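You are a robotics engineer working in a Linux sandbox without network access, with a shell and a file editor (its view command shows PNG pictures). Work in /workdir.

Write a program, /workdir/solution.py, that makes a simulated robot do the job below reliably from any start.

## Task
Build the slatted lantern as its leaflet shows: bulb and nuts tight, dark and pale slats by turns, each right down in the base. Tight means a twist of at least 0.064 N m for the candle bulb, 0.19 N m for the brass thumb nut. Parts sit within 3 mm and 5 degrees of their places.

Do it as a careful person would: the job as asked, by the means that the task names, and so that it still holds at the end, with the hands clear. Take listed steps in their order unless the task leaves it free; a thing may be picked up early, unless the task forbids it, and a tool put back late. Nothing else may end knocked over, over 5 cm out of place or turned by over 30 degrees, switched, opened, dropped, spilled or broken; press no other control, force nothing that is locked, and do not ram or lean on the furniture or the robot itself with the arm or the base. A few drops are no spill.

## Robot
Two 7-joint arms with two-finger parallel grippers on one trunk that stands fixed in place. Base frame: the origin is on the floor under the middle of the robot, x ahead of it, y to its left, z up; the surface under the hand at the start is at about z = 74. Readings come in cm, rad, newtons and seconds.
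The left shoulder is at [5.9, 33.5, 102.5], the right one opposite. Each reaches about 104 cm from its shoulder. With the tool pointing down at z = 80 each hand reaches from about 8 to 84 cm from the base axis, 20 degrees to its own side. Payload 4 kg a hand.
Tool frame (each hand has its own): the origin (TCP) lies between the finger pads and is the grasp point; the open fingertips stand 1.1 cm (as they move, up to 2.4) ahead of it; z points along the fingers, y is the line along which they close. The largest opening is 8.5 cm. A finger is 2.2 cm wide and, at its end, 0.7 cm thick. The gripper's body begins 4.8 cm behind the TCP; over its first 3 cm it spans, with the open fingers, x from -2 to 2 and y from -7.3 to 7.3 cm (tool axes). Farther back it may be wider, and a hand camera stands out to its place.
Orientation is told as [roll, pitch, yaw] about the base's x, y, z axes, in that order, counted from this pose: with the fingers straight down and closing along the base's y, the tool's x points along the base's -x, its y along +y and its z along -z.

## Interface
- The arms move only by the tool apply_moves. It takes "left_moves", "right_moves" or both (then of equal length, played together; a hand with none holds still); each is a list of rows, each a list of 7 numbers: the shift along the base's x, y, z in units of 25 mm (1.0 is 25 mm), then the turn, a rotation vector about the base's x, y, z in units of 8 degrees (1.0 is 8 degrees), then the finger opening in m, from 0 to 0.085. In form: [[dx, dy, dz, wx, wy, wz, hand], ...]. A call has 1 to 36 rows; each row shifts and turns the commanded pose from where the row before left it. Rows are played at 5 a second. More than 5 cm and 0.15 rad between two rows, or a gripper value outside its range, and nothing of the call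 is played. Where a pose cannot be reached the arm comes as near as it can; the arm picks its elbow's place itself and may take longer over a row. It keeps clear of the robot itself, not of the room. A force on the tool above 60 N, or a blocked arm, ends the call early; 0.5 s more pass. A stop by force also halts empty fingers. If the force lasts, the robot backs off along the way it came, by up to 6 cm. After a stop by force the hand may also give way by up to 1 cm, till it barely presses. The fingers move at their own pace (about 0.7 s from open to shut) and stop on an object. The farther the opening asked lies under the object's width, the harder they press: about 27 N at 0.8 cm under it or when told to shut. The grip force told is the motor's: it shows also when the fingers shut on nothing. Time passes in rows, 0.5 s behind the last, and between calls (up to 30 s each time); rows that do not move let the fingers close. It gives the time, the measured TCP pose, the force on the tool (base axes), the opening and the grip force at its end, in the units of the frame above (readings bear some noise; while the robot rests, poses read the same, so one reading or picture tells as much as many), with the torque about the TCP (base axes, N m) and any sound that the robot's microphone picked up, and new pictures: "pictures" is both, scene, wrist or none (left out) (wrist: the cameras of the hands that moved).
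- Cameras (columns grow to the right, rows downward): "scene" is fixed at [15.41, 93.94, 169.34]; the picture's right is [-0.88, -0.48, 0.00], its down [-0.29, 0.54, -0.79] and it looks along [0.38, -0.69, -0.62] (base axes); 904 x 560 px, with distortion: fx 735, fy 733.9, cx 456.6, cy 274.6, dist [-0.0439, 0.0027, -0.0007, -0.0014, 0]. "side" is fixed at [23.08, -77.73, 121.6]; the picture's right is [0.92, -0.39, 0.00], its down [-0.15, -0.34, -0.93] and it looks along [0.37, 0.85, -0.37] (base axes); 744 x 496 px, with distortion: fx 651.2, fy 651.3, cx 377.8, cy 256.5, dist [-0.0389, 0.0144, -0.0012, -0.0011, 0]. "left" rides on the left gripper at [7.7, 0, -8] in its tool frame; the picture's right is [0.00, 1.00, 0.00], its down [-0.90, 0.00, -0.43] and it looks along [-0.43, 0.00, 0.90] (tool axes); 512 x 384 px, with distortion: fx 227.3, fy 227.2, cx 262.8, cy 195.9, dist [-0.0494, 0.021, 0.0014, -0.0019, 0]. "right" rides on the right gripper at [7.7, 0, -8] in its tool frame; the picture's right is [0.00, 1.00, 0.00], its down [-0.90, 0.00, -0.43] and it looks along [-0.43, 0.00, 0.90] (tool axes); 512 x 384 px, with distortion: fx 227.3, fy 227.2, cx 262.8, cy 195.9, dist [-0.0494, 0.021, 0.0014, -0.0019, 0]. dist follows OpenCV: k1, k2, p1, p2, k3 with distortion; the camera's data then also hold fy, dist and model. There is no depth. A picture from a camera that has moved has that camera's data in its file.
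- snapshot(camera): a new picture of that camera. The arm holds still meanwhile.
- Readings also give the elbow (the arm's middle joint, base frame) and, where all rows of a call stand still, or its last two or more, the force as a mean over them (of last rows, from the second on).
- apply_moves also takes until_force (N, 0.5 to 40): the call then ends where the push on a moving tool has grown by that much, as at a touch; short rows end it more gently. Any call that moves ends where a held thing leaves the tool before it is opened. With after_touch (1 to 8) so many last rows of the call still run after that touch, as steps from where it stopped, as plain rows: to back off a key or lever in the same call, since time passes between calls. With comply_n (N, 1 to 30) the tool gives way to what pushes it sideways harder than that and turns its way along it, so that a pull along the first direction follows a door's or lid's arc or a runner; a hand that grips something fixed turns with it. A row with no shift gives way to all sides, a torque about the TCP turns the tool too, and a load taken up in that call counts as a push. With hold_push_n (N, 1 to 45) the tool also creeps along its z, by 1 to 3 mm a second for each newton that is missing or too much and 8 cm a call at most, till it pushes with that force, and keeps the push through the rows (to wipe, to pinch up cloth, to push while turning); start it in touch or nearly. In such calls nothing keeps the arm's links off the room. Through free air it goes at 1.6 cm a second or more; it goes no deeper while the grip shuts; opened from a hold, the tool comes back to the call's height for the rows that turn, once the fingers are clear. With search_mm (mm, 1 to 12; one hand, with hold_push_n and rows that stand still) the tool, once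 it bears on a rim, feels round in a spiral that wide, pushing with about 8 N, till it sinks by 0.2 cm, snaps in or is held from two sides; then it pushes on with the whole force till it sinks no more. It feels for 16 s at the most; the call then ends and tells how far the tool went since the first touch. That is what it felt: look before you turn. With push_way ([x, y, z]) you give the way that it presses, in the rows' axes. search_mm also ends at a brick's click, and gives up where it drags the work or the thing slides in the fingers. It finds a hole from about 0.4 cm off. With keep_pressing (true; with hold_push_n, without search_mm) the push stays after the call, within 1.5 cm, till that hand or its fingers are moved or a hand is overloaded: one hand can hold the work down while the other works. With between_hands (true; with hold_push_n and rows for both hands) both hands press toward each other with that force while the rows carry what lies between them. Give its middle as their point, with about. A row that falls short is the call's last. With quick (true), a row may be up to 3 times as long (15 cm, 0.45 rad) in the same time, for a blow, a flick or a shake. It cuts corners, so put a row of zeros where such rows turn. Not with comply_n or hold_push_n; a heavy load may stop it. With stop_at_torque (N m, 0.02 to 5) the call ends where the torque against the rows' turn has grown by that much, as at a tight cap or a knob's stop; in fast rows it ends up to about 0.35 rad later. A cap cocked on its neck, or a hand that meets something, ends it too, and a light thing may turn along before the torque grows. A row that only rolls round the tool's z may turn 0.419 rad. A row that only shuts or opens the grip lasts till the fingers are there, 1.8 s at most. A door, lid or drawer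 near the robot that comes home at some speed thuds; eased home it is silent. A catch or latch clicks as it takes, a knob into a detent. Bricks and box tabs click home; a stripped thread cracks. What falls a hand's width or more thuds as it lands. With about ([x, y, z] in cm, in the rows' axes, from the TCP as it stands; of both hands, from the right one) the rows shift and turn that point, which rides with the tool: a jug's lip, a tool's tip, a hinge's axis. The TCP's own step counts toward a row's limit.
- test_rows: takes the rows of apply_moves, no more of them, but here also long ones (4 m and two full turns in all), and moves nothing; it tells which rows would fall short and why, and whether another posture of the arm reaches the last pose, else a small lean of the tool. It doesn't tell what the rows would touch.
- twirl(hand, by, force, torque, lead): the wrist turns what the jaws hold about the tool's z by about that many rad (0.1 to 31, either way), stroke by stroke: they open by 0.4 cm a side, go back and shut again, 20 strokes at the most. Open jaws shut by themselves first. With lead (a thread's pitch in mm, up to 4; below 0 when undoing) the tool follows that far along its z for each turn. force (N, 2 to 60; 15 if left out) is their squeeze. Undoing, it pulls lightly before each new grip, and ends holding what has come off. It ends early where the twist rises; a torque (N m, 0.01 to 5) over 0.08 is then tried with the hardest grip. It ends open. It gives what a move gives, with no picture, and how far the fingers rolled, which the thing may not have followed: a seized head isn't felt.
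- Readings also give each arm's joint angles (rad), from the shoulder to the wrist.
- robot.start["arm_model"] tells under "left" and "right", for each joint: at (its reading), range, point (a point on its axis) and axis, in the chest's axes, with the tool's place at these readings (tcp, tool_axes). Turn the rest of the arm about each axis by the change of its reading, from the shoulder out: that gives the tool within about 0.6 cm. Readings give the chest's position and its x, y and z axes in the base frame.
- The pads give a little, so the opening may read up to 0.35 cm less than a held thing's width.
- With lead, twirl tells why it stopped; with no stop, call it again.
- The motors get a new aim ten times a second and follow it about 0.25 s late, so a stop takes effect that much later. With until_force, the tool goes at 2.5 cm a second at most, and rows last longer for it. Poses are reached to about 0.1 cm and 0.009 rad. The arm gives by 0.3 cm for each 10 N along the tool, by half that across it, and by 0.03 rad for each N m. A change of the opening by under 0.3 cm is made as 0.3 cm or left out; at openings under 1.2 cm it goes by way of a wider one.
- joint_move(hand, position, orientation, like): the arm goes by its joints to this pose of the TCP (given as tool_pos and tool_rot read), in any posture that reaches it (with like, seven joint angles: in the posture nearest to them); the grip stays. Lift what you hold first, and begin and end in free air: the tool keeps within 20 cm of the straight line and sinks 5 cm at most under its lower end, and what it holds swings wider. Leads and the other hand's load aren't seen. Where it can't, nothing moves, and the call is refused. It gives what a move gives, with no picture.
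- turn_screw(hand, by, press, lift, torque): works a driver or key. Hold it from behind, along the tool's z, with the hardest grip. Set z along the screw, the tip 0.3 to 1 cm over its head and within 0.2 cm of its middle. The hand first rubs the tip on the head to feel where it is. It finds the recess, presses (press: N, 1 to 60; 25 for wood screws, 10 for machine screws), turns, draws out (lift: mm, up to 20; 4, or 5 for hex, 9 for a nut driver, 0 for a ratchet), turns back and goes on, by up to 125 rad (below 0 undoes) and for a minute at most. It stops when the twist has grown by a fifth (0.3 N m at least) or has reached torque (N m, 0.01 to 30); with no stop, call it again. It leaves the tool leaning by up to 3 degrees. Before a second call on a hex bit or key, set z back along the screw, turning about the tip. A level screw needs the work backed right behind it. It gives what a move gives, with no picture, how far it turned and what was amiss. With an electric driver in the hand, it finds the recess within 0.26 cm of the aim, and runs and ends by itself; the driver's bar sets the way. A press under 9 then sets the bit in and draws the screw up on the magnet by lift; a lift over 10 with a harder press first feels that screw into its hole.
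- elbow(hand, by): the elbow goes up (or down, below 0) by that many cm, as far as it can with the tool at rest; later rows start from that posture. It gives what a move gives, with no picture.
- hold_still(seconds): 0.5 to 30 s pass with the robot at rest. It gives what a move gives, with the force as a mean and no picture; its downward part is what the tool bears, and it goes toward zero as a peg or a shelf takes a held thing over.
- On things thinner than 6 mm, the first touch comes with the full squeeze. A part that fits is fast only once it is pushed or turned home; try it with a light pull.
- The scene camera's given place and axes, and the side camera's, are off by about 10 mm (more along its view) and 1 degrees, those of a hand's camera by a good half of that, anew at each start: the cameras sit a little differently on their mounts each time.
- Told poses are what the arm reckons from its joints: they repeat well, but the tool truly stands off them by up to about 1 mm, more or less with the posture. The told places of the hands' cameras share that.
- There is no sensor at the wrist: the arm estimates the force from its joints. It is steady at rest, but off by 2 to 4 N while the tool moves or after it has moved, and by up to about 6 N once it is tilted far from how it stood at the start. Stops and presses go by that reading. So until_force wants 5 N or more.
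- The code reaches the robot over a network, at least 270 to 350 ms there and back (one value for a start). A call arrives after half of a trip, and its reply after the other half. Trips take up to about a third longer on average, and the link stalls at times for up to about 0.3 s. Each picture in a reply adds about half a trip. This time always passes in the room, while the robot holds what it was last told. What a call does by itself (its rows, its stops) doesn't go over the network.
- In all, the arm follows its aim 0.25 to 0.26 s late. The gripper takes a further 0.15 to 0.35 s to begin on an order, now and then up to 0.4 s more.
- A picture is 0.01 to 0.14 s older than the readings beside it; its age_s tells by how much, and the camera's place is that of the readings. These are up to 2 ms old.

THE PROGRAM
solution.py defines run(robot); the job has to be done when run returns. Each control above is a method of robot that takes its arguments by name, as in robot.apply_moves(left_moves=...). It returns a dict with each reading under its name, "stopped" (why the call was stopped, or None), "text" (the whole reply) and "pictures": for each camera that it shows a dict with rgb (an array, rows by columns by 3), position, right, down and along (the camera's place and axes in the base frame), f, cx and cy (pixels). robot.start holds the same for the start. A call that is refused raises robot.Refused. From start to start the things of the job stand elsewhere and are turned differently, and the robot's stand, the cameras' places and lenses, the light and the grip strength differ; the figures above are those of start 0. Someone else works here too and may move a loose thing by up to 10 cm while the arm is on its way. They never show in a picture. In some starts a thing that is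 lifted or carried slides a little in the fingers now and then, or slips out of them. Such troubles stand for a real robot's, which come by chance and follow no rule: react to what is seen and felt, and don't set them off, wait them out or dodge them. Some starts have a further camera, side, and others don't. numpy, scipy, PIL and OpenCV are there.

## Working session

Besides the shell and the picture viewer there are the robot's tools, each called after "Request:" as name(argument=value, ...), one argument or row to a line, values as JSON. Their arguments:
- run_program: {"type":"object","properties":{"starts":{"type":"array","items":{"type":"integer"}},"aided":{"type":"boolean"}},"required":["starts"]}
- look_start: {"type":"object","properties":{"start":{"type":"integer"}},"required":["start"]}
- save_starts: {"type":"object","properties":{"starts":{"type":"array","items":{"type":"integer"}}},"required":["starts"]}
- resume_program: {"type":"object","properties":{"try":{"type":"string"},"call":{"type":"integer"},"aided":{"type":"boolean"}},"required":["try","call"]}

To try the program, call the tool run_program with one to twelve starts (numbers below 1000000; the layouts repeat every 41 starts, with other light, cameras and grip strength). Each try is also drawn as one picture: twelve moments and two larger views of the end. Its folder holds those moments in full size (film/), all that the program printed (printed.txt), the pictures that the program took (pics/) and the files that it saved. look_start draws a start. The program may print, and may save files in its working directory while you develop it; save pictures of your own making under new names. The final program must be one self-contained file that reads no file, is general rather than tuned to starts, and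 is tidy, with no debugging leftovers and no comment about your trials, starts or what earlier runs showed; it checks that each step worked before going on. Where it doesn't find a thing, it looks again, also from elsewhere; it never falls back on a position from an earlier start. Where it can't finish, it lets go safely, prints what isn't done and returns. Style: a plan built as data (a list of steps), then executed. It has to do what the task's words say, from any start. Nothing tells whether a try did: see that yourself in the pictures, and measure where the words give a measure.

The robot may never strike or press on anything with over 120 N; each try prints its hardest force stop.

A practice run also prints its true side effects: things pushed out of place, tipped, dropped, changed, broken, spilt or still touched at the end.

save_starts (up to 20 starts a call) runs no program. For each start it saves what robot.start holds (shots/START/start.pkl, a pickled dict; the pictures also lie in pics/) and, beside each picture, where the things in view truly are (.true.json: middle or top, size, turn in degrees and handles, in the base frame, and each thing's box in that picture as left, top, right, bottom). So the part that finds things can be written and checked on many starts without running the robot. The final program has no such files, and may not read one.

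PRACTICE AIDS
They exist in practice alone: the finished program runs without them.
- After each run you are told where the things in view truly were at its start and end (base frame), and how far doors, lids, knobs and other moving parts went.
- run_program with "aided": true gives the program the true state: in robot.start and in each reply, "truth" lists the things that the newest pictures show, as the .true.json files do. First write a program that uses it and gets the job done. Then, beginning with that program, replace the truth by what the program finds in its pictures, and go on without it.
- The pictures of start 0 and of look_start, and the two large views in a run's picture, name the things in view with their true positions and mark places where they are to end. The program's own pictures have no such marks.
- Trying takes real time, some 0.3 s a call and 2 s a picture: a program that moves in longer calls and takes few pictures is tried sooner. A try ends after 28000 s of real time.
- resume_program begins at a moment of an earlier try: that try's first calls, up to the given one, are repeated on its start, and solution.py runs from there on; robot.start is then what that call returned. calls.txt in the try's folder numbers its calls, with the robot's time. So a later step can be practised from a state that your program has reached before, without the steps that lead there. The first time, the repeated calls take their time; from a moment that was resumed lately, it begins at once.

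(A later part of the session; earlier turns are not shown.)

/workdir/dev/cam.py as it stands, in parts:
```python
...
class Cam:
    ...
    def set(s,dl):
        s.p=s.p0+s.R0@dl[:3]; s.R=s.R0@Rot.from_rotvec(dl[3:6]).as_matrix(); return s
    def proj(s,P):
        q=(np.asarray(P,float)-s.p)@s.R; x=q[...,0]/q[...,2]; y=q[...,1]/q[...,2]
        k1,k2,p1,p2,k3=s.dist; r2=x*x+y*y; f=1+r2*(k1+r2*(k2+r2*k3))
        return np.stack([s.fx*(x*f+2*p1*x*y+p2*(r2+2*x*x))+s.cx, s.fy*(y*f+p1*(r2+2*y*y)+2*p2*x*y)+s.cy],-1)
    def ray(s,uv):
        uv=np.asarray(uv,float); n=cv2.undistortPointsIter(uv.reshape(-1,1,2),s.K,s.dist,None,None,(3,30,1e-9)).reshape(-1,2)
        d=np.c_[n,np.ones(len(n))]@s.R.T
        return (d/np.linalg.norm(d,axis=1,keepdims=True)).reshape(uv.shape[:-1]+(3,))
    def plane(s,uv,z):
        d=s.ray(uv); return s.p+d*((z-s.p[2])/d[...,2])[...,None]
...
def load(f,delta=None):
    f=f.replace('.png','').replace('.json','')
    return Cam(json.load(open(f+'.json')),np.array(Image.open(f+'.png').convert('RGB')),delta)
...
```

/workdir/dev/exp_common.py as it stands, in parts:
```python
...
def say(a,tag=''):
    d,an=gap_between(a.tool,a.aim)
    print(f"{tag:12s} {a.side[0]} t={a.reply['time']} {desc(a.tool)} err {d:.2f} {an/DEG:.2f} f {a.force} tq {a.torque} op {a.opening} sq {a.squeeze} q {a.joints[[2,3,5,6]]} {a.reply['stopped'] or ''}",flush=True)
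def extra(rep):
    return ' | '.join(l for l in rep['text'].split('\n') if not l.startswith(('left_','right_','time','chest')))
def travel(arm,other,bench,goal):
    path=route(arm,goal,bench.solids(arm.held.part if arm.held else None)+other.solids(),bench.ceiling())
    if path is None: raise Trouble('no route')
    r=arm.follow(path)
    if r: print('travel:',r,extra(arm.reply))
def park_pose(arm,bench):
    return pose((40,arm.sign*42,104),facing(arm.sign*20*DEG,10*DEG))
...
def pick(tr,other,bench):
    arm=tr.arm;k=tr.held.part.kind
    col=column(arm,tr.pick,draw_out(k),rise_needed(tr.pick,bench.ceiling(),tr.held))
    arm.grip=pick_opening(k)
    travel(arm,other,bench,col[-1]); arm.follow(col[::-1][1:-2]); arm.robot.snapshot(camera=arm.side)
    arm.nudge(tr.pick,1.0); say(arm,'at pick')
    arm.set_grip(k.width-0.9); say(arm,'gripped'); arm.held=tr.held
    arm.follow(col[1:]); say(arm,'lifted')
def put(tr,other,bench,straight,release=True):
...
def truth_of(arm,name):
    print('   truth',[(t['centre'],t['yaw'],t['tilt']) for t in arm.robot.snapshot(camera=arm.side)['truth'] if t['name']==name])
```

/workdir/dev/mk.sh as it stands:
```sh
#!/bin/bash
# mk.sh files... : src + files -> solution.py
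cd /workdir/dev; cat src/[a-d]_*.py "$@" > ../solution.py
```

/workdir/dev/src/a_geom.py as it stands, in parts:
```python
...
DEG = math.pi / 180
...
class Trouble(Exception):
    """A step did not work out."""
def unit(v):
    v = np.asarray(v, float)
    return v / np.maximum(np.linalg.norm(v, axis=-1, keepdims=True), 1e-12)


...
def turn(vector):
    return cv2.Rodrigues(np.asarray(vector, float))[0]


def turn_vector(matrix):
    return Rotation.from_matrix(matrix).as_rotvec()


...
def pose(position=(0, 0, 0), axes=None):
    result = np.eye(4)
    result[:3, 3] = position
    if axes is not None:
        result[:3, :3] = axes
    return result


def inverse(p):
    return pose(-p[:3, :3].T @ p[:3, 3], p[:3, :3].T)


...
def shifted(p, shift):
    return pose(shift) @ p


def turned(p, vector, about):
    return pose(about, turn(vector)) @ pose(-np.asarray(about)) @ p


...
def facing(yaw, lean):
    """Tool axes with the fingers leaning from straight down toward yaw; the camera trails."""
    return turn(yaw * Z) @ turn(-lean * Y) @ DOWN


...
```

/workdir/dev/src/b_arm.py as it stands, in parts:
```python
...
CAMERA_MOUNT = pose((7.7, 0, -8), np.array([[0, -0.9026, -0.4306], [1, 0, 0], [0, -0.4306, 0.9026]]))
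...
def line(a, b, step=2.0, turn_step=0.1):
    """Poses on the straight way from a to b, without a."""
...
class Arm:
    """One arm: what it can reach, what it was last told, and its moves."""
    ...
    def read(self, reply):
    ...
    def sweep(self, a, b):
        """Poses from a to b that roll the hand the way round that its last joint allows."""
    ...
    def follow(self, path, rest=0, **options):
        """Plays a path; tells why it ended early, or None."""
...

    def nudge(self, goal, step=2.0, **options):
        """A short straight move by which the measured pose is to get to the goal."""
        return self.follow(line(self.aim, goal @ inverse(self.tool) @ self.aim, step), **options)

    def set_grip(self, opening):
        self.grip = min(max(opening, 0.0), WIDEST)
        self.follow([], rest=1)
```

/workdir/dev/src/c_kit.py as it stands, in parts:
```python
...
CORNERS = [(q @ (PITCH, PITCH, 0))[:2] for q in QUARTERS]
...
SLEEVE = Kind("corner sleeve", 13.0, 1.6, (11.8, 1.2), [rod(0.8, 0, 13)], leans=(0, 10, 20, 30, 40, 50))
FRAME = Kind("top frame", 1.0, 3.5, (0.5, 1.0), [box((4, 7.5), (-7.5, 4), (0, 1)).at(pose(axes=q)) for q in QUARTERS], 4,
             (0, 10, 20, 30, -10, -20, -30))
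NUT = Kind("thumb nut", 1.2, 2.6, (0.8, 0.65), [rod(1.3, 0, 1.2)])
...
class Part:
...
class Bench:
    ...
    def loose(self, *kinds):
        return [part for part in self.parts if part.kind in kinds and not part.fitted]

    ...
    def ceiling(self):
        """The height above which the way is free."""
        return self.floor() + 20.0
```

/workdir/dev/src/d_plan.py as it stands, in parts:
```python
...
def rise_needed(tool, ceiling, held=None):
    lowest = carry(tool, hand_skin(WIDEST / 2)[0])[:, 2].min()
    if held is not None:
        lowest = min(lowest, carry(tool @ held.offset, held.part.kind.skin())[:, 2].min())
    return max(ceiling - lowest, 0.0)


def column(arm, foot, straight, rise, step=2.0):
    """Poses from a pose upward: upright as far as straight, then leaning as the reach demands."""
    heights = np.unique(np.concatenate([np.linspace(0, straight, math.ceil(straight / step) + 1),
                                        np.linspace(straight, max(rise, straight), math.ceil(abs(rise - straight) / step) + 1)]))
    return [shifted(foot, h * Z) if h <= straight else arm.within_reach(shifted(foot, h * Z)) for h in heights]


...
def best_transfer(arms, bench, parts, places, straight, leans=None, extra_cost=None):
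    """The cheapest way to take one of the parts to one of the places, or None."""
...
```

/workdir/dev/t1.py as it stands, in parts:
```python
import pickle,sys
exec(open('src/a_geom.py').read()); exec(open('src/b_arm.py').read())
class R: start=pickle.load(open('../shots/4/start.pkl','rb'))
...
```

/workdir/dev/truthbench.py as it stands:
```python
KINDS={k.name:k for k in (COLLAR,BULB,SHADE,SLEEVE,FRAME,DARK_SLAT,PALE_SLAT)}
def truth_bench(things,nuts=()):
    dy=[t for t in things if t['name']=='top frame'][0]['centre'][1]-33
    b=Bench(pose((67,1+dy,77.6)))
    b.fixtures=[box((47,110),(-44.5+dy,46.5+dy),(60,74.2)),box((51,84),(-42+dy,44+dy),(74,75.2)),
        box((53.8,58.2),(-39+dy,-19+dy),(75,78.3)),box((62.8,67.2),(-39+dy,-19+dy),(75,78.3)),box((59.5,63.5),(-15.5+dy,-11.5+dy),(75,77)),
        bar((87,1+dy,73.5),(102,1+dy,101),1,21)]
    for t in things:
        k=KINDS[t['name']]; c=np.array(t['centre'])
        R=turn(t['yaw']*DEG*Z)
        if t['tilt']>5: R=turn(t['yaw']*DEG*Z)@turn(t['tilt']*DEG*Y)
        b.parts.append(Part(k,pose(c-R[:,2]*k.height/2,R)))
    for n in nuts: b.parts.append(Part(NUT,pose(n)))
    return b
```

Request:
run_program(
  starts=[4],
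  aided=true,
)

```text
start 4: the program ran to its end; ended at 120 s after 104 calls; force stops 0; side effects: none; picture: runs/007_start4/film.png
truly, at the start (base frame, cm): brass collar middle [76.0, 17.0, 75.9], turned -90.0 degrees; opal shade middle [65.0, 20.7, 80.7], turned 115.0 degrees; top frame middle [72.5, 33.0, 76.9], turned -90.0 degrees; corner sleeve middle [58.5, 40.0, 81.7], turned -90.0 degrees; corner sleeve middle [58.5, 34.5, 81.7], turned -90.0 degrees; corner sleeve middle [58.5, 29.0, 81.7], turned -90.0 degrees; corner sleeve middle [58.5, 23.5, 81.7], turned -90.0 degrees; dark slat middle [56.0, -21.3, 84.4], turned 0.0 degrees; pale slat middle [65.0, -26.3, 84.4], turned 0.0 degrees; dark slat middle [56.0, -31.3, 84.4], turned 0.0 degrees; pale slat middle [56.0, -26.3, 84.4], turned 0.0 degrees; dark slat middle [65.0, -36.3, 84.4], turned 0.0 degrees; pale slat middle [65.0, -21.3, 84.4], turned 0.0 degrees; dark slat middle [65.0, -31.3, 84.4], turned 0.0 degrees; pale slat middle [56.0, -36.3, 84.4], turned 0.0 degrees; candle bulb middle [61.5, -13.5, 79.8], turned -90.0 degrees
truly, at the end (base frame, cm): brass collar middle [76.0, 17.0, 75.9], turned -90.0 degrees; opal shade middle [65.0, 20.7, 80.7], turned 115.0 degrees; top frame middle [72.5, 33.0, 76.9], turned -90.0 degrees; corner sleeve middle [58.5, 40.0, 81.7], turned -90.0 degrees; corner sleeve middle [58.5, 34.5, 81.7], turned -90.0 degrees; corner sleeve middle [58.5, 29.0, 81.7], turned -90.0 degrees; corner sleeve middle [58.5, 23.5, 81.7], turned -90.0 degrees; dark slat middle [56.0, -21.3, 84.4], turned 0.0 degrees; pale slat middle [65.0, -26.3, 84.4], turned 0.0 degrees; dark slat middle [56.0, -31.3, 84.4], turned 0.0 degrees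; pale slat middle [56.0, -26.3, 84.4], turned 0.0 degrees; dark slat middle [65.0, -36.3, 84.4], turned 0.0 degrees; pale slat middle [65.0, -21.3, 84.4], turned 0.0 degrees; dark slat middle [65.0, -31.3, 84.4], turned 0.0 degrees; pale slat middle [56.0, -36.3, 84.4], turned 0.0 degrees; candle bulb middle [61.5, -13.5, 79.8], turned -90.0 degrees
```

```bash
cd /workdir/runs; cut -c1-200 007_start4/log.txt | sed 's/aim.*got/got/' 
```

```text
home       t=1.7 got [ 62.01   6.99 102.97] err [ 0.01 -0.01 -0.03] rot [0.16 0.18 0.17] q [ 222  606 -557 1218  567 1155 2316]
down.3     t=2.8 got [ 62.     7.03 102.77] err [0.   0.03 0.07] rot [0.11 0.   0.15] q [ 218  604 -557 1230  569 1145 2313]
down.3     t=3.8 got [ 62.01   7.01 102.42] err [0.01 0.01 0.02] rot [0.11 0.   0.15] q [ 218  606 -555 1237  572 1136 2309]
down.3     t=4.9 got [ 62.01   6.99 102.16] err [ 0.01 -0.01  0.06] rot [0.11 0.   0.04] q [ 218  607 -553 1244  574 1129 2306]
down.3     t=5.9 got [ 62.     7.01 101.79] err [ 0.    0.01 -0.01] rot [0.11 0.   0.15] q [ 220  609 -552 1251  576 1121 2300]
up.3       t=7.0 got [ 61.98   6.97 102.16] err [-0.02 -0.03  0.06] rot [0.11 0.   0.15] q [ 218  607 -553 1244  574 1127 2306]
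up.3       t=8.0 got [ 61.99   7.01 102.48] err [-0.01  0.01  0.08] rot [0.11 0.   0.15] q [ 218  606 -555 1237  571 1136 2309]
up.3       t=9.1 got [ 61.98   7.02 102.75] err [-0.02  0.02  0.05] rot [0.11 0.   0.15] q [ 218  604 -557 1230  569 1145 2313]
[1. 0. 0.] t=10.1 got [ 61.99   7.03 102.73] err [-0.08  0.03  0.03] rot [0.11 0.   0.15] q [ 218  604 -557 1230  571 1143 2313]
[1. 0. 0.] t=11.3 got [ 62.11   7.03 102.72] err [-0.03  0.03  0.02] rot [0.11 0.   0.04] q [ 218  606 -555 1227  571 1145 2314]
[1. 0. 0.] t=12.4 got [ 62.19   7.01 102.71] err [-0.02  0.01  0.01] rot [0.11 0.   0.15] q [ 218  609 -555 1223  571 1147 2316]
[1. 0. 0.] t=13.4 got [ 62.2    7.02 102.71] err [-0.08  0.02  0.01] rot [0.11 0.   0.15] q [ 218  609 -555 1223  571 1147 2316]
[-1. -0. -0.] t=14.5 got [ 62.2    7.02 102.71] err [-0.01  0.02  0.01] rot [0.11 0.   0.15] q [ 218  609 -555 1223  571 1147 2316]
[-1. -0. -0.] t=15.5 got [ 62.11   7.09 102.73] err [-0.03  0.09  0.03] rot [0.11 0.   0.15] q [ 218  606 -557 1229  571 1145 2314]
[-1. -0. -0.] t=16.6 got [ 62.11   7.09 102.73] err [0.04 0.09 0.03] rot [0.11 0.   0.15] q [ 218  606 -557 1227  571 1145 2314]
[-1. -0. -0.] t=17.6 got [ 61.99   7.   102.73] err [-0.01  0.    0.03] rot [0.11 0.   0.04] q [ 218  604 -557 1232  571 1143 2313]
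[0. 1. 0.] t=18.6 got [ 62.03   7.11 102.73] err [0.03 0.04 0.03] rot [0.11 0.   0.15] q [ 216  604 -557 1232  569 1143 2314]
[0. 1. 0.] t=19.7 got [ 62.02   7.1  102.74] err [ 0.02 -0.04  0.04] rot [0.11 0.   0.15] q [ 216  604 -557 1232  569 1143 2314]
[0. 1. 0.] t=20.7 got [ 61.99   7.23 102.74] err [-0.01  0.02  0.04] rot [0.11 0.   0.15] q [ 213  600 -557 1237  569 1140 2314]
[0. 1. 0.] t=21.8 got [ 62.01   7.34 102.73] err [0.01 0.06 0.03] rot [0.11 0.   0.15] q [ 211  600 -557 1237  567 1140 2316]
[-0. -1. -0.] t=22.8 got [ 61.97   7.23 102.74] err [-0.03  0.02  0.04] rot [0.11 0.   0.15] q [ 213  600 -557 1236  569 1141 2314]
[-0. -1. -0.] t=23.9 got [ 61.98   7.24 102.73] err [-0.02  0.1   0.03] rot [0.11 0.   0.15] q [ 213  600 -557 1236  569 1141 2314]
[-0. -1. -0.] t=24.9 got [ 61.98   7.07 102.74] err [-0.02  0.    0.04] rot [0.11 0.   0.04] q [ 218  604 -557 1232  569 1143 2313]
[-0. -1. -0.] t=26.0 got [ 61.98   7.08 102.73] err [-0.02  0.08  0.03] rot [0.11 0.   0.15] q [ 216  604 -557 1232  569 1143 2313]
home       t=27.0 got [ 61.99   7.05 102.97] err [-0.01  0.05 -0.03] rot [0.11 0.   0.15] q [ 218  602 -557 1227  567 1150 2316]
closed     t=28.1 got [ 61.95   6.96 102.67] err [-0.06  0.01  0.04] rot [0.22 0.01 0.19] q [ 220  604 -555 1232  571 1143 2311]
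      miss [-0.05 -0.04  0.07] [0.11 0.   0.04]
closed     t=29.1 got [ 62.11   7.01 102.19] err [0.05 0.02 0.03] rot [0.32 0.01 0.35] q [ 218  609 -553 1239  574 1131 2307]
      miss [ 0.11  0.01 -0.01] [0.11 0.   0.15]
closed     t=30.1 got [ 61.93   7.02 101.81] err [-0.02  0.04  0.04] rot [-0.05  0.19 -0.08] q [ 208  607 -560 1257  569 1114 2314]
      miss [-0.07  0.02  0.01] [-0.38  0.18 -0.42]
closed     t=31.2 got [ 62.02   7.03 101.37] err [-0.    0.07  0.01] rot [ 0.05  0.19 -0.04] q [ 218  613 -550 1260  579 1108 2297]
      miss [ 0.02  0.03 -0.03] [0.11 0.   0.04]
closed     t=32.2 got [ 61.98   6.93 101.06] err [-0.02 -0.    0.07] rot [0.16 0.2  0.12] q [ 220  614 -548 1267  581 1101 2292]
      miss [-0.02 -0.07  0.06] [0.11 0.   0.15]
closed     t=33.3 got [ 62.04   7.04 100.56] err [0.02 0.04 0.03] rot [0.27 0.31 0.27] q [ 218  618 -546 1278  585 1089 2286]
      miss [ 0.04  0.04 -0.04] [0.11 0.12 0.15]
long       t=35.3 got [62.    7.02 97.52] err [-0.02  0.02 -0.01] rot [0.22 0.2  0.14] q [ 222  641 -531 1340  611 1012 2250]
home       t=36.6 got [ 61.93   7.02 103.08] err [-0.07  0.02  0.08] rot [-0.    0.12  0.11] q [ 216  602 -560 1223  567 1154 2316]
closed     t=37.6 got [ 62.07   6.96 102.5 ] err [-0.   -0.02 -0.02] rot [0.05 0.12 0.13] q [ 218  607 -557 1232  572 1140 2309]
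      miss [ 0.07 -0.04 -0.1 ] [0.05 0.   0.02]
closed     t=38.7 got [ 62.02   7.07 102.27] err [0.02 0.05 0.05] rot [0.11 0.13 0.15] q [ 216  607 -555 1243  574 1131 2307]
      miss [0.02 0.07 0.07] [0.05 0.   0.02]
closed     t=39.7 got [ 61.97   6.93 101.78] err [-0.01 -0.02  0.03] rot [0.22 0.24 0.19] q [ 220  611 -553 1251  578 1121 2300]
      miss [-0.03 -0.07 -0.02] [0.11 0.12 0.04]
closed     t=40.8 got [ 62.03   7.07 101.37] err [ 0.02  0.05 -0.  ] rot [ 0.11 -0.15 -0.25] q [ 211  606 -555 1276  583 1093 2300]
      miss [ 0.03  0.07 -0.03] [-0.11 -0.4  -0.44]
closed     t=41.8 got [ 61.98   6.91 101.01] err [-0.   -0.04  0.01] rot [ 0.21 -0.15 -0.09] q [ 220  614 -550 1269  583 1100 2290]
      miss [-0.02 -0.09  0.01] [0.11 0.   0.15]
closed     t=42.9 got [ 61.91   7.07 100.55] err [-0.09  0.03 -0.04] rot [-0.16  0.14 -0.  ] q [ 208  616 -553 1283  578 1084 2292]
      miss [-0.09  0.07 -0.05] [-0.38  0.29  0.09]
long       t=44.9 got [61.99  7.1  97.6 ] err [-0.01  0.06  0.01] rot [-0.16  0.14 -0.  ] q [ 211  639 -538 1340  602 1011 2255]
repeat     t=47.4 got [ 61.96   6.99 103.05] err [-0.04 -0.01  0.05] rot [0.16 0.   0.06] q [ 218  602 -560 1225  571 1152 2314]
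repeat     t=49.7 got [ 61.91   7.06 103.06] err [-0.09  0.06  0.06] rot [0.16 0.   0.06] q [ 216  600 -562 1227  571 1152 2314]
repeat     t=53.5 got [ 62.     7.03 103.05] err [0.   0.03 0.05] rot [0.11 0.   0.04] q [ 216  604 -562 1223  571 1154 2316]
repeat     t=55.8 got [ 61.98   7.05 103.09] err [-0.02  0.05  0.09] rot [0.11 0.   0.04] q [ 216  602 -562 1223  571 1154 2316]
repeat     t=58.0 got [ 62.02   6.98 103.06] err [ 0.02 -0.02  0.06] rot [ 0.16  0.   -0.06] q [ 218  604 -562 1222  571 1155 2316]
repeat     t=60.3 got [ 61.98   7.07 103.07] err [-0.02  0.07  0.07] rot [0.16 0.   0.06] q [ 216  602 -562 1225  571 1154 2316]
home       t=62.4 got [ 72.01  -3.97 103.05] err [0.01 0.03 0.05] rot [0.12 0.08 0.19] q [ 298  731 -546 1171  808  742 2436]
down.3     t=63.4 got [ 72.    -3.94 102.71] err [0.   0.06 0.01] rot [0.   0.01 0.18] q [ 298  731 -543 1183  813  730 2428]
down.3     t=64.5 got [ 72.    -3.93 102.38] err [ 0.    0.07 -0.02] rot [0.04 0.11 0.18] q [ 298  733 -539 1189  817  723 2421]
down.3     t=65.5 got [ 72.02  -3.91 102.12] err [0.02 0.09 0.02] rot [0.   0.01 0.18] q [ 300  735 -536 1194  820  716 2416]
down.3     t=66.6 got [ 71.98  -3.92 101.82] err [-0.02  0.08  0.02] rot [0.04 0.11 0.18] q [ 300  737 -532 1199  824  709 2410]
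up.3       t=67.6 got [ 71.98  -3.95 102.08] err [-0.02  0.05 -0.02] rot [0.   0.01 0.18] q [ 300  735 -536 1196  820  714 2416]
up.3       t=68.7 got [ 71.97  -3.91 102.41] err [-0.03  0.09  0.01] rot [0.   0.01 0.18] q [ 298  733 -539 1189  817  723 2421]
up.3       t=69.7 got [ 71.96  -3.92 102.78] err [-0.04  0.08  0.08] rot [0.   0.01 0.18] q [ 297  730 -543 1183  813  731 2428]
[1. 0. 0.] t=70.8 got [ 72.08  -3.98 102.74] err [0.01 0.02 0.04] rot [0.   0.01 0.18] q [ 298  733 -543 1178  812  733 2429]
[1. 0. 0.] t=71.8 got [ 72.17  -3.98 102.76] err [0.03 0.02 0.06] rot [0.   0.01 0.18] q [ 298  735 -545 1175  812  735 2431]
[1. 0. 0.] t=72.8 got [ 72.16  -3.99 102.74] err [-0.05  0.01  0.04] rot [0.   0.01 0.18] q [ 298  735 -543 1175  812  733 2431]
[1. 0. 0.] t=73.9 got [ 72.3   -3.93 102.74] err [0.02 0.07 0.04] rot [0.   0.01 0.18] q [ 297  738 -545 1171  812  735 2435]
[-1. -0. -0.] t=74.9 got [ 72.3   -3.93 102.74] err [0.09 0.07 0.04] rot [0.   0.01 0.18] q [ 297  737 -545 1171  812  735 2435]
[-1. -0. -0.] t=76.0 got [ 72.14  -3.97 102.74] err [0.   0.03 0.04] rot [0.   0.01 0.18] q [ 298  735 -543 1175  812  733 2431]
[-1. -0. -0.] t=77.0 got [ 72.04  -3.93 102.76] err [-0.03  0.07  0.06] rot [0.   0.01 0.18] q [ 298  733 -543 1180  812  731 2429]
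[-1. -0. -0.] t=78.1 got [ 72.05  -3.94 102.77] err [0.05 0.06 0.07] rot [0.   0.01 0.18] q [ 298  733 -543 1178  812  733 2429]
[0. 1. 0.] t=79.1 got [ 71.97  -3.92 102.75] err [-0.03  0.01  0.05] rot [0.   0.01 0.18] q [ 297  730 -543 1183  813  730 2428]
[0. 1. 0.] t=80.2 got [ 72.    -3.83 102.75] err [0.   0.03 0.05] rot [0.04 0.11 0.23] q [ 295  730 -545 1183  812  730 2429]
[0. 1. 0.] t=81.2 got [ 72.05  -3.7  102.74] err [0.05 0.09 0.04] rot [0.   0.01 0.18] q [ 293  730 -545 1185  812  730 2431]
[0. 1. 0.] t=82.3 got [ 72.05  -3.71 102.75] err [0.05 0.01 0.05] rot [0.   0.01 0.18] q [ 293  730 -545 1185  812  730 2431]
[-0. -1. -0.] t=83.3 got [ 72.05  -3.71 102.74] err [0.05 0.08 0.04] rot [0.   0.01 0.18] q [ 293  730 -545 1185  812  730 2431]
[-0. -1. -0.] t=84.3 got [ 72.01  -3.83 102.79] err [0.01 0.03 0.09] rot [0.   0.01 0.18] q [ 295  730 -543 1183  812  730 2429]
[-0. -1. -0.] t=85.4 got [ 72.01  -3.83 102.78] err [0.01 0.1  0.08] rot [0.   0.01 0.18] q [ 295  730 -545 1183  812  730 2429]
[-0. -1. -0.] t=86.4 got [ 71.97  -3.9  102.77] err [-0.03  0.1   0.07] rot [0.   0.01 0.18] q [ 298  730 -543 1183  813  731 2428]
home       t=87.5 got [ 72.03  -3.9  103.04] err [0.03 0.1  0.04] rot [0.04 0.11 0.23] q [ 297  730 -546 1175  810  738 2435]
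closed     t=88.5 got [ 72.    -4.04 102.61] err [0.03 0.06 0.05] rot [ 0.04  0.12 -0.05] q [ 295  733 -548 1183  812  726 2436]
      miss [ 0.   -0.04  0.01] [ 0.    0.01 -0.28]
closed     t=89.6 got [ 72.02  -4.04 102.2 ] err [0.05 0.02 0.05] rot [0.05 0.13 0.13] q [ 302  737 -536 1190  820  719 2416]
      miss [ 0.02 -0.04  0.  ] [0.   0.01 0.18]
closed     t=90.6 got [ 71.96  -3.91 101.78] err [0.01 0.11 0.03] rot [0.05 0.14 0.3 ] q [ 302  735 -531 1203  824  707 2409]
      miss [-0.04  0.09 -0.02] [0.   0.01 0.18]
closed     t=91.7 got [ 72.03  -4.07 101.39] err [0.04 0.04 0.02] rot [0.05 0.14 0.02] q [ 298  742 -532 1206  827  696 2412]
      miss [ 0.03 -0.07 -0.01] [ 0.    0.01 -0.28]
closed     t=92.7 got [ 71.96  -3.93 100.95] err [ 0.    0.11 -0.03] rot [ 0.05  0.15 -0.38] q [ 298  742 -527 1220  833  684 2405]
      miss [-0.04  0.07 -0.05] [ 0.    0.01 -0.4 ]
closed     t=93.8 got [ 71.96  -4.03 100.6 ] err [-0.04  0.08 -0.03] rot [ 0.09  0.27 -0.15] q [ 309  745 -517 1220  840  681 2386]
      miss [-0.04 -0.03  0.  ] [0.04 0.11 0.23]
long       t=95.8 got [72.03 -4.08 97.69] err [0.03 0.03 0.06] rot [ 0.06  0.16 -0.15] q [ 323  768 -475 1267  878  613 2327]
home       t=97.0 got [ 72.04  -3.93 102.98] err [ 0.04  0.07 -0.02] rot [0.02 0.06 0.23] q [ 297  731 -548 1175  810  740 2435]
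closed     t=98.1 got [ 71.97  -4.04 102.62] err [0.01 0.03 0.  ] rot [ 0.02  0.07 -0.05] q [ 293  733 -548 1185  813  726 2435]
      miss [-0.03 -0.04  0.02] [ 0.    0.01 -0.28]
closed     t=99.1 got [ 72.    -3.93 102.17] err [ 0.01  0.1  -0.03] rot [-0.06  0.11  0.05] q [ 298  735 -538 1192  820  717 2416]
      miss [ 0.    0.07 -0.03] [-0.08  0.04  0.1 ]
closed     t=100.2 got [ 71.96  -4.03 101.87] err [-0.03  0.07  0.04] rot [-0.05  0.11  0.23] q [ 302  737 -532 1197  826  710 2409]
      miss [-0.04 -0.03  0.07] [0.   0.01 0.18]
closed     t=101.2 got [ 72.02  -4.   101.37] err [-0.01  0.07  0.01] rot [-0.05  0.12 -0.05] q [ 297  740 -534 1210  829  695 2412]
      miss [ 0.02  0.   -0.03] [ 0.    0.01 -0.28]
closed     t=102.3 got [ 72.01  -4.02 101.01] err [0.   0.05 0.02] rot [-0.05  0.13  0.18] q [ 305  744 -524 1213  836  689 2393]
      miss [ 0.01 -0.02  0.01] [0.   0.01 0.23]
closed     t=103.3 got [ 72.01  -4.   100.57] err [ 0.01  0.05 -0.01] rot [-0.04  0.13 -0.1 ] q [ 300  747 -524 1223  840  675 2396]
      miss [ 0.01  0.   -0.03] [ 0.    0.01 -0.28]
long       t=105.4 got [72.01 -3.94 97.63] err [0.01 0.11 0.05] rot [-0.04  0.13 -0.1 ] q [ 314  766 -482 1274  878  604 2337]
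repeat     t=108.0 got [ 71.96  -3.94 103.07] err [-0.04  0.06  0.07] rot [-0.08  0.04 -0.01] q [ 293  728 -552 1180  813  735 2431]
repeat     t=110.5 got [ 71.98  -3.93 103.04] err [-0.02  0.07  0.04] rot [-0.08  0.04  0.1 ] q [ 293  730 -552 1178  813  737 2431]
repeat     t=112.8 got [ 71.95  -3.87 102.99] err [-0.05  0.13 -0.01] rot [-0.08  0.04  0.16] q [ 291  728 -552 1183  813  733 2431]
repeat     t=115.1 got [ 71.97  -3.94 102.99] err [-0.03  0.06 -0.01] rot [-0.16  0.07  0.09] q [ 293  730 -552 1180  813  735 2431]
repeat     t=117.4 got [ 72.01  -3.97 103.  ] err [0.01 0.03 0.  ] rot [-0.08  0.04  0.1 ] q [ 293  731 -553 1176  813  737 2431]
repeat     t=120.0 got [ 71.98  -3.95 103.01] err [-0.02  0.05  0.01] rot [-0.08  0.04  0.1 ] q [ 291  730 -553 1178  813  737 2431]
```

```bash
cd /workdir/dev; cat ../runs/005_start4/pics/121_left.json; cat > e5.py <<'E'
def run(robot):
    import sys; sys.stdout=open('log.txt','w')
    L,R=arms=[Arm(robot,'left'),Arm(robot,'right')]
    D=[]
    def st(a,tag):
        D.append((tag,a.aim.copy(),a.tool.copy(),a.joints,a.reply['pictures']['left']))
    a=L
    home=pose((70,1,97),facing(0,20*DEG))
    a.follow(a.sweep(a.aim,shifted(home,6*Z))); a.follow([home],pictures='wrist'); st(a,'home')
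    for d in (X,-X,Y,-Y):
        for k in range(5): a.follow([shifted(a.aim,0.04*d)],pictures='wrist'); st(a,f'{d}')
    for k in range(3): a.follow([shifted(a.aim,0.3*Z)],pictures='wrist'); st(a,'up.3')
    for k in range(3): a.follow([shifted(a.aim,-0.3*Z)],pictures='wrist'); st(a,'down.3')
    for k in range(4): a.follow([turned(a.aim,0.15*DEG*X,a.aim[:3,3])],pictures='wrist'); st(a,'rotx')
    for k in range(4): a.follow([turned(a.aim,0.15*DEG*Y,a.aim[:3,3])],pictures='wrist'); st(a,'roty')
    for k in range(4): a.follow([turned(a.aim,0.15*DEG*Z,a.aim[:3,3])],pictures='wrist'); st(a,'rotz')
    for k in range(5):
        a.follow([shifted(home,np.random.randn(3)*(3,3,0)+4*Z),shifted(home,2*Z),home],pictures='wrist'); st(a,'repeat')
    a.follow([],rest=5,pictures='wrist'); st(a,'rest')
    pickle.dump(D,open('D.pkl','wb'))
E
./mk.sh truthbench.py exp_common.py e5.py
```

```text
{"position": [50.82, -4.77, 110.85], "right": [-0.0013, 1.0, -0.0018], "down": [0.6995, 0.0022, 0.7146], "along": [0.7147, -0.0002, -0.6995], "f": 227.3, "cx": 262.8, "cy": 195.9, "fy": 227.2, "dist": [-0.0494, 0.021, 0.0014, -0.0019, 0], "model": "radial", "age_s": 0.102}
```

Request:
run_program(
  starts=[4],
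  aided=true,
)

```text
start 4: the program ran to its end; ended at 63 s after 46 calls; force stops 0; side effects: none; picture: runs/008_start4/film.png
truly, at the start (base frame, cm): brass collar middle [76.0, 17.0, 75.9], turned -90.0 degrees; opal shade middle [65.0, 20.7, 80.7], turned 115.0 degrees; top frame middle [72.5, 33.0, 76.9], turned -90.0 degrees; corner sleeve middle [58.5, 40.0, 81.7], turned -90.0 degrees; corner sleeve middle [58.5, 34.5, 81.7], turned -90.0 degrees; corner sleeve middle [58.5, 29.0, 81.7], turned -90.0 degrees; corner sleeve middle [58.5, 23.5, 81.7], turned -90.0 degrees; dark slat middle [56.0, -21.3, 84.4], turned 0.0 degrees; pale slat middle [65.0, -26.3, 84.4], turned 0.0 degrees; dark slat middle [56.0, -31.3, 84.4], turned 0.0 degrees; pale slat middle [56.0, -26.3, 84.4], turned 0.0 degrees; dark slat middle [65.0, -36.3, 84.4], turned 0.0 degrees; pale slat middle [65.0, -21.3, 84.4], turned 0.0 degrees; dark slat middle [65.0, -31.3, 84.4], turned 0.0 degrees; pale slat middle [56.0, -36.3, 84.4], turned 0.0 degrees; candle bulb middle [61.5, -13.5, 79.8], turned -90.0 degrees
truly, at the end (base frame, cm): brass collar middle [76.0, 17.0, 75.9], turned -90.0 degrees; opal shade middle [65.0, 20.7, 80.7], turned 115.0 degrees; top frame middle [72.5, 33.0, 76.9], turned -90.0 degrees; corner sleeve middle [58.5, 40.0, 81.7], turned -90.0 degrees; corner sleeve middle [58.5, 34.5, 81.7], turned -90.0 degrees; corner sleeve middle [58.5, 29.0, 81.7], turned -90.0 degrees; corner sleeve middle [58.5, 23.5, 81.7], turned -90.0 degrees; dark slat middle [56.0, -21.3, 84.4], turned 0.0 degrees; pale slat middle [65.0, -26.3, 84.4], turned 0.0 degrees; dark slat middle [56.0, -31.3, 84.4], turned 0.0 degrees; pale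 slat middle [56.0, -26.3, 84.4], turned 0.0 degrees; dark slat middle [65.0, -36.3, 84.4], turned 0.0 degrees; pale slat middle [65.0, -21.3, 84.4], turned 0.0 degrees; dark slat middle [65.0, -31.3, 84.4], turned 0.0 degrees; pale slat middle [56.0, -36.3, 84.4], turned 0.0 degrees; candle bulb middle [61.5, -13.5, 79.8], turned -90.0 degrees
```

```bash
cd /workdir/dev; cat > t3.py <<'E'
import pickle,glob
for f in sorted(glob.glob('src/[a-b]_*.py')): exec(open(f).read())
from cam import *
np.set_printoptions(precision=2,suppress=True,linewidth=200,sign='+',floatmode='fixed')
D=pickle.load(open('../runs/008_start4/D.pkl','rb'))
dl=np.load('d4_left.npy')
c0=Cam(D[0][4],delta=dl); g0=cv2.cvtColor(c0.rgb,cv2.COLOR_RGB2GRAY)
m=(cv2.erode(g0,np.ones((15,15)))>0).astype(np.uint8); 
dark=cv2.dilate((cv2.morphologyEx((g0<60).astype(np.uint8),cv2.MORPH_OPEN,np.ones((9,9)))),np.ones((21,21)))
pts=cv2.goodFeaturesToTrack(g0,400,0.01,6,mask=1-dark).reshape(-1,2)
P=c0.plane(pts,77.6); onb=(abs(P[:,0]-67)<7.6)&(abs(P[:,1]-1)<7.6)
Pm=c0.plane(pts,75.2); onm=~onb&(Pm[:,0]<85)
n=unit(np.cross((15,0,26),Y)); d=c0.ray(pts); Pl=c0.p+d*(((np.array((86,0,74.4))-c0.p)@n)/(d@n))[:,None]
onl=~onb&~onm&(abs(Pl[:,1]-1)<19)&(Pl[:,2]<99)
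P[onm]=Pm[onm];P[onl]=Pl[onl];ok=onb|onm|onl; P=P[ok];pts=pts[ok]; print(onb.sum(),onm.sum(),onl.sum())
C0=pose(c0.p,c0.R); X0=inverse(C0)@D[0][2]
for tag,aim,tool,q,pic in D:
    g=cv2.cvtColor(pic['rgb'],cv2.COLOR_RGB2GRAY)
    p1,s,e=cv2.calcOpticalFlowPyrLK(g0,g,pts.astype(np.float32),None,winSize=(15,15),maxLevel=2)
    c=Cam(D[0][4])
    r=least_squares(lambda x:(c.set(x).proj(P)-p1).ravel(),dl,loss='cauchy',f_scale=0.15,x_scale=[1,1,1,.05,.05,.05])
    c.set(r.x); T=pose(c.p,c.R)@X0
    cp=Cam(pic); Tc=pose(cp.p,cp.R)@inverse(CAMERA_MOUNT)
    def dd(A,B): return np.r_[A[:3,3]-B[:3,3],turn_vector(A[:3,:3]@B[:3,:3].T)/DEG]
    print(f'{tag:14s}','true',dd(T,D[0][2]),'-aim',dd(T,D[0][2])-dd(aim,D[0][1]),'-read',dd(T,D[0][2])-dd(tool,D[0][2]),'cam-read',dd(Tc,tool)[:3])
E
python3 t3.py
```

```text
34 70 244
home           true [+0.00 -0.00 -0.00 -0.00 +0.00 -0.00] -aim [+0.00 -0.00 -0.00 -0.00 +0.00 -0.00] -read [+0.00 -0.00 -0.00 -0.00 +0.00 -0.00] cam-read [-0.02 +0.07 +0.06]
[1. 0. 0.]     true [-0.01 -0.01 +0.04 -0.07 +0.06 -0.08] -aim [-0.05 -0.01 +0.04 -0.07 +0.06 -0.08] -read [-0.01 -0.01 +0.04 -0.07 +0.06 +0.03] cam-read [-0.01 +0.06 +0.05]
[1. 0. 0.]     true [+0.11 -0.04 +0.05 -0.06 +0.05 -0.05] -aim [+0.03 -0.04 +0.05 -0.06 +0.05 -0.05] -read [+0.01 -0.01 +0.05 -0.06 +0.05 +0.06] cam-read [-0.03 +0.07 +0.07]
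[1. 0. 0.]     true [+0.09 -0.05 +0.03 -0.07 +0.04 -0.06] -aim [-0.03 -0.05 +0.03 -0.07 +0.04 -0.06] -read [-0.00 -0.03 +0.04 -0.07 +0.04 +0.06] cam-read [-0.03 +0.06 +0.07]
[1. 0. 0.]     true [+0.08 -0.04 +0.03 -0.08 +0.04 -0.08] -aim [-0.08 -0.04 +0.03 -0.08 +0.04 -0.08] -read [-0.01 -0.01 +0.04 -0.08 +0.04 +0.04] cam-read [-0.03 +0.07 +0.07]
[1. 0. 0.]     true [+0.22 +0.00 +0.01 -0.06 +0.01 -0.07] -aim [+0.02 +0.00 +0.01 -0.06 +0.01 -0.07] -read [+0.01 -0.05 +0.00 -0.06 +0.01 +0.04] cam-read [-0.01 +0.02 +0.05]
[-1. -0. -0.]  true [+0.08 -0.06 +0.01 -0.07 +0.03 -0.04] -aim [-0.08 -0.06 +0.01 -0.07 +0.03 -0.04] -read [-0.01 -0.04 +0.03 -0.07 +0.03 +0.07] cam-read [-0.02 +0.02 +0.07]
[-1. -0. -0.]  true [+0.08 -0.05 +0.03 -0.07 +0.04 -0.07] -aim [-0.04 -0.05 +0.03 -0.07 +0.04 -0.07] -read [-0.01 -0.04 +0.05 -0.07 +0.04 +0.05] cam-read [-0.02 +0.01 +0.08]
[-1. -0. -0.]  true [+0.08 -0.04 +0.03 -0.08 +0.03 -0.08] -aim [+0.00 -0.04 +0.03 -0.08 +0.03 -0.08] -read [-0.01 -0.03 +0.04 -0.08 +0.03 +0.04] cam-read [-0.02 +0.02 +0.07]
[-1. -0. -0.]  true [-0.03 -0.02 +0.02 -0.01 +0.07 -0.04] -aim [-0.07 -0.02 +0.02 -0.01 +0.07 -0.04] -read [+0.01 -0.05 +0.03 -0.01 +0.07 +0.07] cam-read [+0.03 +0.01 +0.07]
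[-1. -0. -0.]  true [-0.02 -0.01 +0.03 -0.06 +0.04 -0.08] -aim [-0.02 -0.01 +0.03 -0.06 +0.04 -0.08] -read [+0.01 -0.03 +0.03 -0.06 +0.04 +0.04] cam-read [+0.02 +0.01 +0.07]
[0. 1. 0.]     true [-0.04 -0.02 +0.04 -0.07 +0.02 -0.05] -aim [-0.04 -0.06 +0.04 -0.07 +0.02 -0.05] -read [-0.01 -0.03 +0.03 -0.07 +0.02 +0.06] cam-read [+0.02 +0.02 +0.06]
[0. 1. 0.]     true [-0.02 -0.01 +0.04 -0.05 +0.05 -0.07] -aim [-0.02 -0.09 +0.04 -0.05 +0.05 -0.07] -read [+0.01 -0.03 +0.03 -0.05 +0.05 +0.05] cam-read [+0.02 +0.01 +0.06]
[0. 1. 0.]     true [+0.02 +0.08 +0.02 -0.03 +0.05 -0.06] -aim [+0.02 -0.04 +0.02 -0.03 +0.05 -0.06] -read [-0.01 -0.06 +0.02 -0.03 +0.05 +0.06] cam-read [-0.01 -0.01 +0.05]
[0. 1. 0.]     true [-0.09 +0.12 +0.05 -0.03 +0.08 -0.08] -aim [-0.09 -0.04 +0.05 -0.03 +0.08 -0.08] -read [-0.04 -0.05 +0.06 -0.03 +0.08 +0.04] cam-read [-0.02 +0.01 +0.07]
[0. 1. 0.]     true [-0.05 +0.16 +0.07 -0.03 +0.14 -0.09] -aim [-0.05 -0.04 +0.07 -0.03 +0.14 -0.09] -read [-0.03 -0.08 +0.09 -0.03 +0.14 +0.03] cam-read [+0.00 +0.04 +0.07]
[-0. -1. -0.]  true [-0.13 +0.10 +0.04 -0.03 -0.02 -0.07] -aim [-0.13 -0.06 +0.04 -0.03 -0.02 -0.07] -read [-0.07 -0.02 +0.01 -0.03 -0.02 +0.04] cam-read [-0.02 +0.05 +0.05]
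[-0. -1. -0.]  true [-0.08 +0.13 +0.04 -0.05 +0.05 -0.09] -aim [-0.08 +0.01 +0.04 -0.05 +0.05 -0.09] -read [-0.02 -0.00 +0.03 -0.05 +0.05 +0.02] cam-read [-0.02 +0.05 +0.06]
[-0. -1. -0.]  true [+0.06 +0.09 +0.08 -0.03 +0.07 -0.05] -aim [+0.06 +0.01 +0.08 -0.03 +0.07 -0.05] -read [+0.01 -0.02 +0.05 -0.03 +0.07 +0.06] cam-read [-0.01 +0.02 +0.05]
[-0. -1. -0.]  true [-0.03 -0.01 +0.05 -0.07 +0.06 -0.08] -aim [-0.03 -0.05 +0.05 -0.07 +0.06 -0.08] -read [-0.01 +0.01 +0.03 -0.07 +0.06 +0.03] cam-read [-0.01 +0.05 +0.04]
[-0. -1. -0.]  true [-0.03 +0.00 +0.04 -0.07 +0.06 -0.09] -aim [-0.03 +0.00 +0.04 -0.07 +0.06 -0.09] -read [-0.01 +0.01 +0.04 -0.07 +0.06 +0.03] cam-read [-0.02 +0.05 +0.05]
up.3           true [+0.03 -0.02 +0.44 -0.07 +0.13 -0.06] -aim [+0.03 -0.02 +0.14 -0.07 +0.13 -0.06] -read [+0.05 -0.03 +0.07 +0.04 +0.13 +0.09] cam-read [+0.01 +0.03 +0.07]
up.3           true [+0.02 -0.01 +0.65 -0.05 +0.22 -0.06] -aim [+0.02 -0.01 +0.05 -0.05 +0.22 -0.06] -read [+0.05 -0.04 +0.07 -0.05 +0.22 +0.05] cam-read [-0.01 +0.03 +0.07]
up.3           true [+0.02 +0.01 +1.03 -0.02 +0.26 -0.07] -aim [+0.02 +0.01 +0.13 -0.02 +0.26 -0.07] -read [+0.07 -0.03 +0.11 -0.02 +0.26 +0.05] cam-read [+0.01 +0.02 +0.06]
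down.3         true [+0.03 +0.02 +0.66 -0.05 +0.16 -0.05] -aim [+0.03 +0.02 +0.06 -0.05 +0.16 -0.05] -read [+0.04 -0.01 +0.07 -0.05 +0.16 +0.06] cam-read [-0.03 +0.04 +0.03]
down.3         true [-0.00 +0.02 +0.34 -0.03 +0.12 -0.04] -aim [-0.00 +0.02 +0.04 -0.03 +0.12 -0.04] -read [+0.02 -0.05 +0.04 -0.03 +0.12 +0.07] cam-read [-0.02 +0.01 +0.05]
down.3         true [-0.05 +0.05 +0.01 -0.03 +0.06 -0.07] -aim [-0.05 +0.05 +0.01 -0.03 +0.06 -0.07] -read [-0.03 -0.02 +0.03 -0.03 +0.06 +0.04] cam-read [-0.01 +0.02 +0.08]
rotx           true [-0.02 +0.01 +0.07 -0.04 +0.07 -0.07] -aim [-0.02 +0.01 +0.07 -0.19 +0.07 -0.07] -read [+0.00 -0.04 +0.04 -0.04 +0.07 +0.05] cam-read [-0.00 +0.03 +0.08]
rotx           true [-0.03 +0.02 +0.06 -0.06 +0.05 -0.08] -aim [-0.03 +0.02 +0.06 -0.36 +0.05 -0.08] -read [-0.01 -0.03 +0.04 -0.06 +0.05 +0.03] cam-read [-0.00 +0.03 +0.07]
rotx           true [-0.01 +0.03 +0.11 +0.37 -0.06 -0.07] -aim [-0.01 +0.03 +0.11 -0.08 -0.06 -0.07] -read [-0.00 -0.02 +0.08 -0.06 +0.11 -0.00] cam-read [-0.01 +0.03 +0.08]
rotx           true [-0.01 +0.03 +0.10 +0.33 -0.06 -0.10] -aim [-0.01 +0.03 +0.10 -0.27 -0.06 -0.10] -read [+0.01 -0.02 +0.08 -0.10 +0.11 -0.03] cam-read [+0.00 +0.02 +0.08]
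roty           true [-0.02 +0.02 +0.10 +0.37 -0.04 -0.09] -aim [-0.02 +0.02 +0.10 -0.23 -0.19 -0.09] -read [+0.00 -0.03 +0.08 -0.07 +0.13 -0.01] cam-read [-0.01 +0.02 +0.08]
roty           true [-0.02 +0.02 +0.09 +0.37 -0.09 -0.09] -aim [-0.02 +0.02 +0.09 -0.23 -0.39 -0.09] -read [+0.00 -0.03 +0.07 -0.06 +0.09 -0.02] cam-read [-0.01 +0.02 +0.08]
roty           true [-0.02 +0.01 +0.08 +0.54 +0.32 -0.13] -aim [-0.02 +0.01 +0.08 -0.06 -0.13 -0.13] -read [+0.00 -0.02 +0.05 -0.11 -0.02 -0.02] cam-read [-0.02 +0.04 +0.07]
roty           true [-0.01 +0.02 +0.07 +0.57 +0.33 -0.08] -aim [-0.01 +0.02 +0.07 -0.03 -0.27 -0.08] -read [+0.00 -0.03 +0.04 -0.08 +0.10 +0.03] cam-read [-0.02 +0.05 +0.06]
rotz           true [-0.00 +0.01 +0.10 +0.57 +0.39 -0.07] -aim [-0.00 +0.01 +0.10 -0.03 -0.21 -0.22] -read [+0.01 -0.03 +0.08 -0.08 +0.04 +0.04] cam-read [-0.02 +0.06 +0.07]
rotz           true [-0.00 +0.01 +0.08 +0.58 +0.35 -0.08] -aim [-0.00 +0.01 +0.08 -0.02 -0.26 -0.37] -read [+0.01 -0.04 +0.06 -0.07 +0.12 +0.04] cam-read [-0.02 +0.05 +0.07]
rotz           true [-0.01 +0.02 +0.07 +0.56 +0.32 -0.10] -aim [-0.01 +0.02 +0.07 -0.04 -0.28 -0.54] -read [+0.00 -0.02 +0.04 -0.09 +0.09 +0.02] cam-read [-0.02 +0.05 +0.06]
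rotz           true [-0.00 -0.00 +0.06 +0.60 +0.33 +0.46] -aim [-0.00 -0.00 +0.06 +0.00 -0.27 -0.14] -read [+0.02 -0.04 +0.04 -0.04 -0.02 +0.05] cam-read [-0.01 +0.03 +0.07]
repeat         true [-0.13 -0.01 -0.10 +0.01 -0.08 -0.02] -aim [-0.13 -0.01 -0.10 +0.01 -0.08 -0.02] -read [-0.06 -0.06 -0.14 +0.06 +0.09 -0.00] cam-read [-0.00 +0.02 +0.06]
repeat         true [+0.00 -0.01 +0.03 -0.05 +0.02 -0.04] -aim [+0.00 -0.01 +0.03 -0.05 +0.02 -0.04] -read [+0.02 -0.00 +0.05 -0.05 +0.02 +0.13] cam-read [-0.00 +0.03 +0.07]
repeat         true [-0.09 -0.03 -0.03 +0.02 +0.12 -0.05] -aim [-0.09 -0.03 -0.03 +0.02 +0.12 -0.05] -read [-0.00 -0.01 -0.02 +0.02 +0.18 +0.13] cam-read [-0.00 +0.04 +0.07]
repeat         true [-0.07 +0.06 -0.06 -0.00 -0.10 -0.03] -aim [-0.07 +0.06 -0.06 -0.00 -0.10 -0.03] -read [-0.03 -0.00 -0.11 -0.01 +0.07 -0.03] cam-read [+0.01 +0.03 +0.08]
repeat         true [-0.06 -0.01 +0.05 -0.11 -0.02 -0.07] -aim [-0.06 -0.01 +0.05 -0.11 -0.02 -0.07] -read [-0.01 -0.02 -0.00 -0.11 +0.04 -0.07] cam-read [+0.01 +0.02 +0.07]
rest           true [-0.06 -0.01 +0.06 -0.11 +0.04 -0.11] -aim [-0.06 -0.01 +0.06 -0.11 +0.04 -0.11] -read [+0.00 -0.01 +0.06 -0.11 +0.10 +0.01] cam-read [+0.01 +0.01 +0.06]
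```

```bash
cd /workdir/dev; python3 - <<'E'
s=open('src/b_arm.py').read()
old=s[s.index('    def nudge('):s.index('    def set_grip')]
new='''    def nudge(self, goal, step=2.0, **options):
        """A straight move by which the measured pose is to get to the goal; the arm's aims lie 1 mm and 0.5 deg apart."""
        swing = turn_vector(goal[:3, :3] @ self.tool[:3, :3].T)
        axes = turn(swing * (np.abs(swing) > 0.33 * DEG)) @ self.aim[:3, :3]
        return self.follow(line(self.aim, pose(self.aim[:3, 3] + np.round(goal[:3, 3] - self.tool[:3, 3], 1), axes), step), **options)

'''
open('src/b_arm.py','w').write(s.replace(old,new))
E
cat >> exp_common.py <<'E'
def log():
    import sys; sys.stdout=open('log.txt','w',buffering=1)
def save(b,name):
    pickle.dump((b.lantern,b.fixtures and None,[(p.kind.name,p.place,p.fitted) for p in b.parts]),open(name,'wb'))
def restore(name):
    lan,_,parts=pickle.load(open(name,'rb'))
    b=truth_bench([dict(name='top frame',centre=(72.5,lan[1,3]+32,76.9),yaw=0,tilt=0)])
    KINDS[NUT.name]=NUT
    b.parts=[Part(KINDS[n],p,f) for n,p,f in parts]; return b
def search(arm,mm=4,n=10,rows=2):
    arm.follow([],rest=rows,hold_push_n=n,search_mm=mm,push_way=[0,0,-1]); arm.aim=arm.tool.copy(); say(arm,'search'); print('   ',extra(arm.reply))
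def put2(tr,other,bench,straight,off=(0,0),tol=0.4,release=True):
    arm=tr.arm;k=tr.held.part.kind
    col=column(arm,tr.put,straight,rise_needed(tr.put,bench.ceiling(),tr.held))
    hover=shifted(tr.put,(*off,straight))
    travel(arm,other,bench,col[-1]); arm.follow([p for p in col[::-1] if p[2,3]>=hover[2,3]-1e-6]); say(arm,'hover')
    arm.nudge(hover,pictures='wrist'); say(arm,'aligned'); print('   miss',arm.tool[:3,3]-hover[:3,3])
    for n in range(4):
        arm.follow(line(arm.aim,shifted(arm.aim,(tr.put[2,3]-0.4-arm.aim[2,3])*Z),0.5),until_force=6); say(arm,'down'); print('    above',arm.tool[2,3]-tr.put[2,3])
        if arm.tool[2,3]<tr.put[2,3]+tol: break
        arm.robot.snapshot(camera=arm.side)
        search(arm)
        arm.robot.snapshot(camera=arm.side)
    else: raise Trouble('blocked')
    tr.held.part.place=arm.tool@tr.held.offset; tr.held.part.fitted=True
    if release:
        arm.set_grip(k.width+0.9); arm.held=None; arm.robot.snapshot(camera=arm.side)
        col=column(arm,arm.aim,3,rise_needed(arm.aim,bench.ceiling()))
        arm.follow(col[1:]); say(arm,'left')
E
cat > e6.py <<'E'
def run(robot):
    log()
    L,R=arms=[Arm(robot,'left'),Arm(robot,'right')]
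    b=truth_bench(robot.start['truth']); oth={L:R,R:L}
    t0=time.time()
    for a in arms: travel(a,oth[a],b,park_pose(a,b))
    steps=[(SLEEVE,pose((*c,0)),15.4,o) for c,o in zip(CORNERS,[(0,0),(0.3,0),(0,0.3),(0,0)])]+[(FRAME,pose((0,0,13)),2.4,(0,0))]
    last=None
    for k,pl,st,off in steps:
        print('==',k.name,'real',round(time.time()-t0),off)
        tr=best_transfer(arms,b,b.loose(k),[b.lantern@pl],st)
        a=tr.arm
        if last not in (None,a): travel(last,a,b,park_pose(last,b))
        last=a
        pick(tr,oth[a],b); put2(tr,oth[a],b,st,off)
        tr.held.part.place=b.lantern@pl
        truth_of(a,k.name)
    travel(last,oth[last],b,park_pose(last,b))
    save(b,'state.pkl')
E
./mk.sh truthbench.py exp_common.py e6.py
```

```text
(no output)
```

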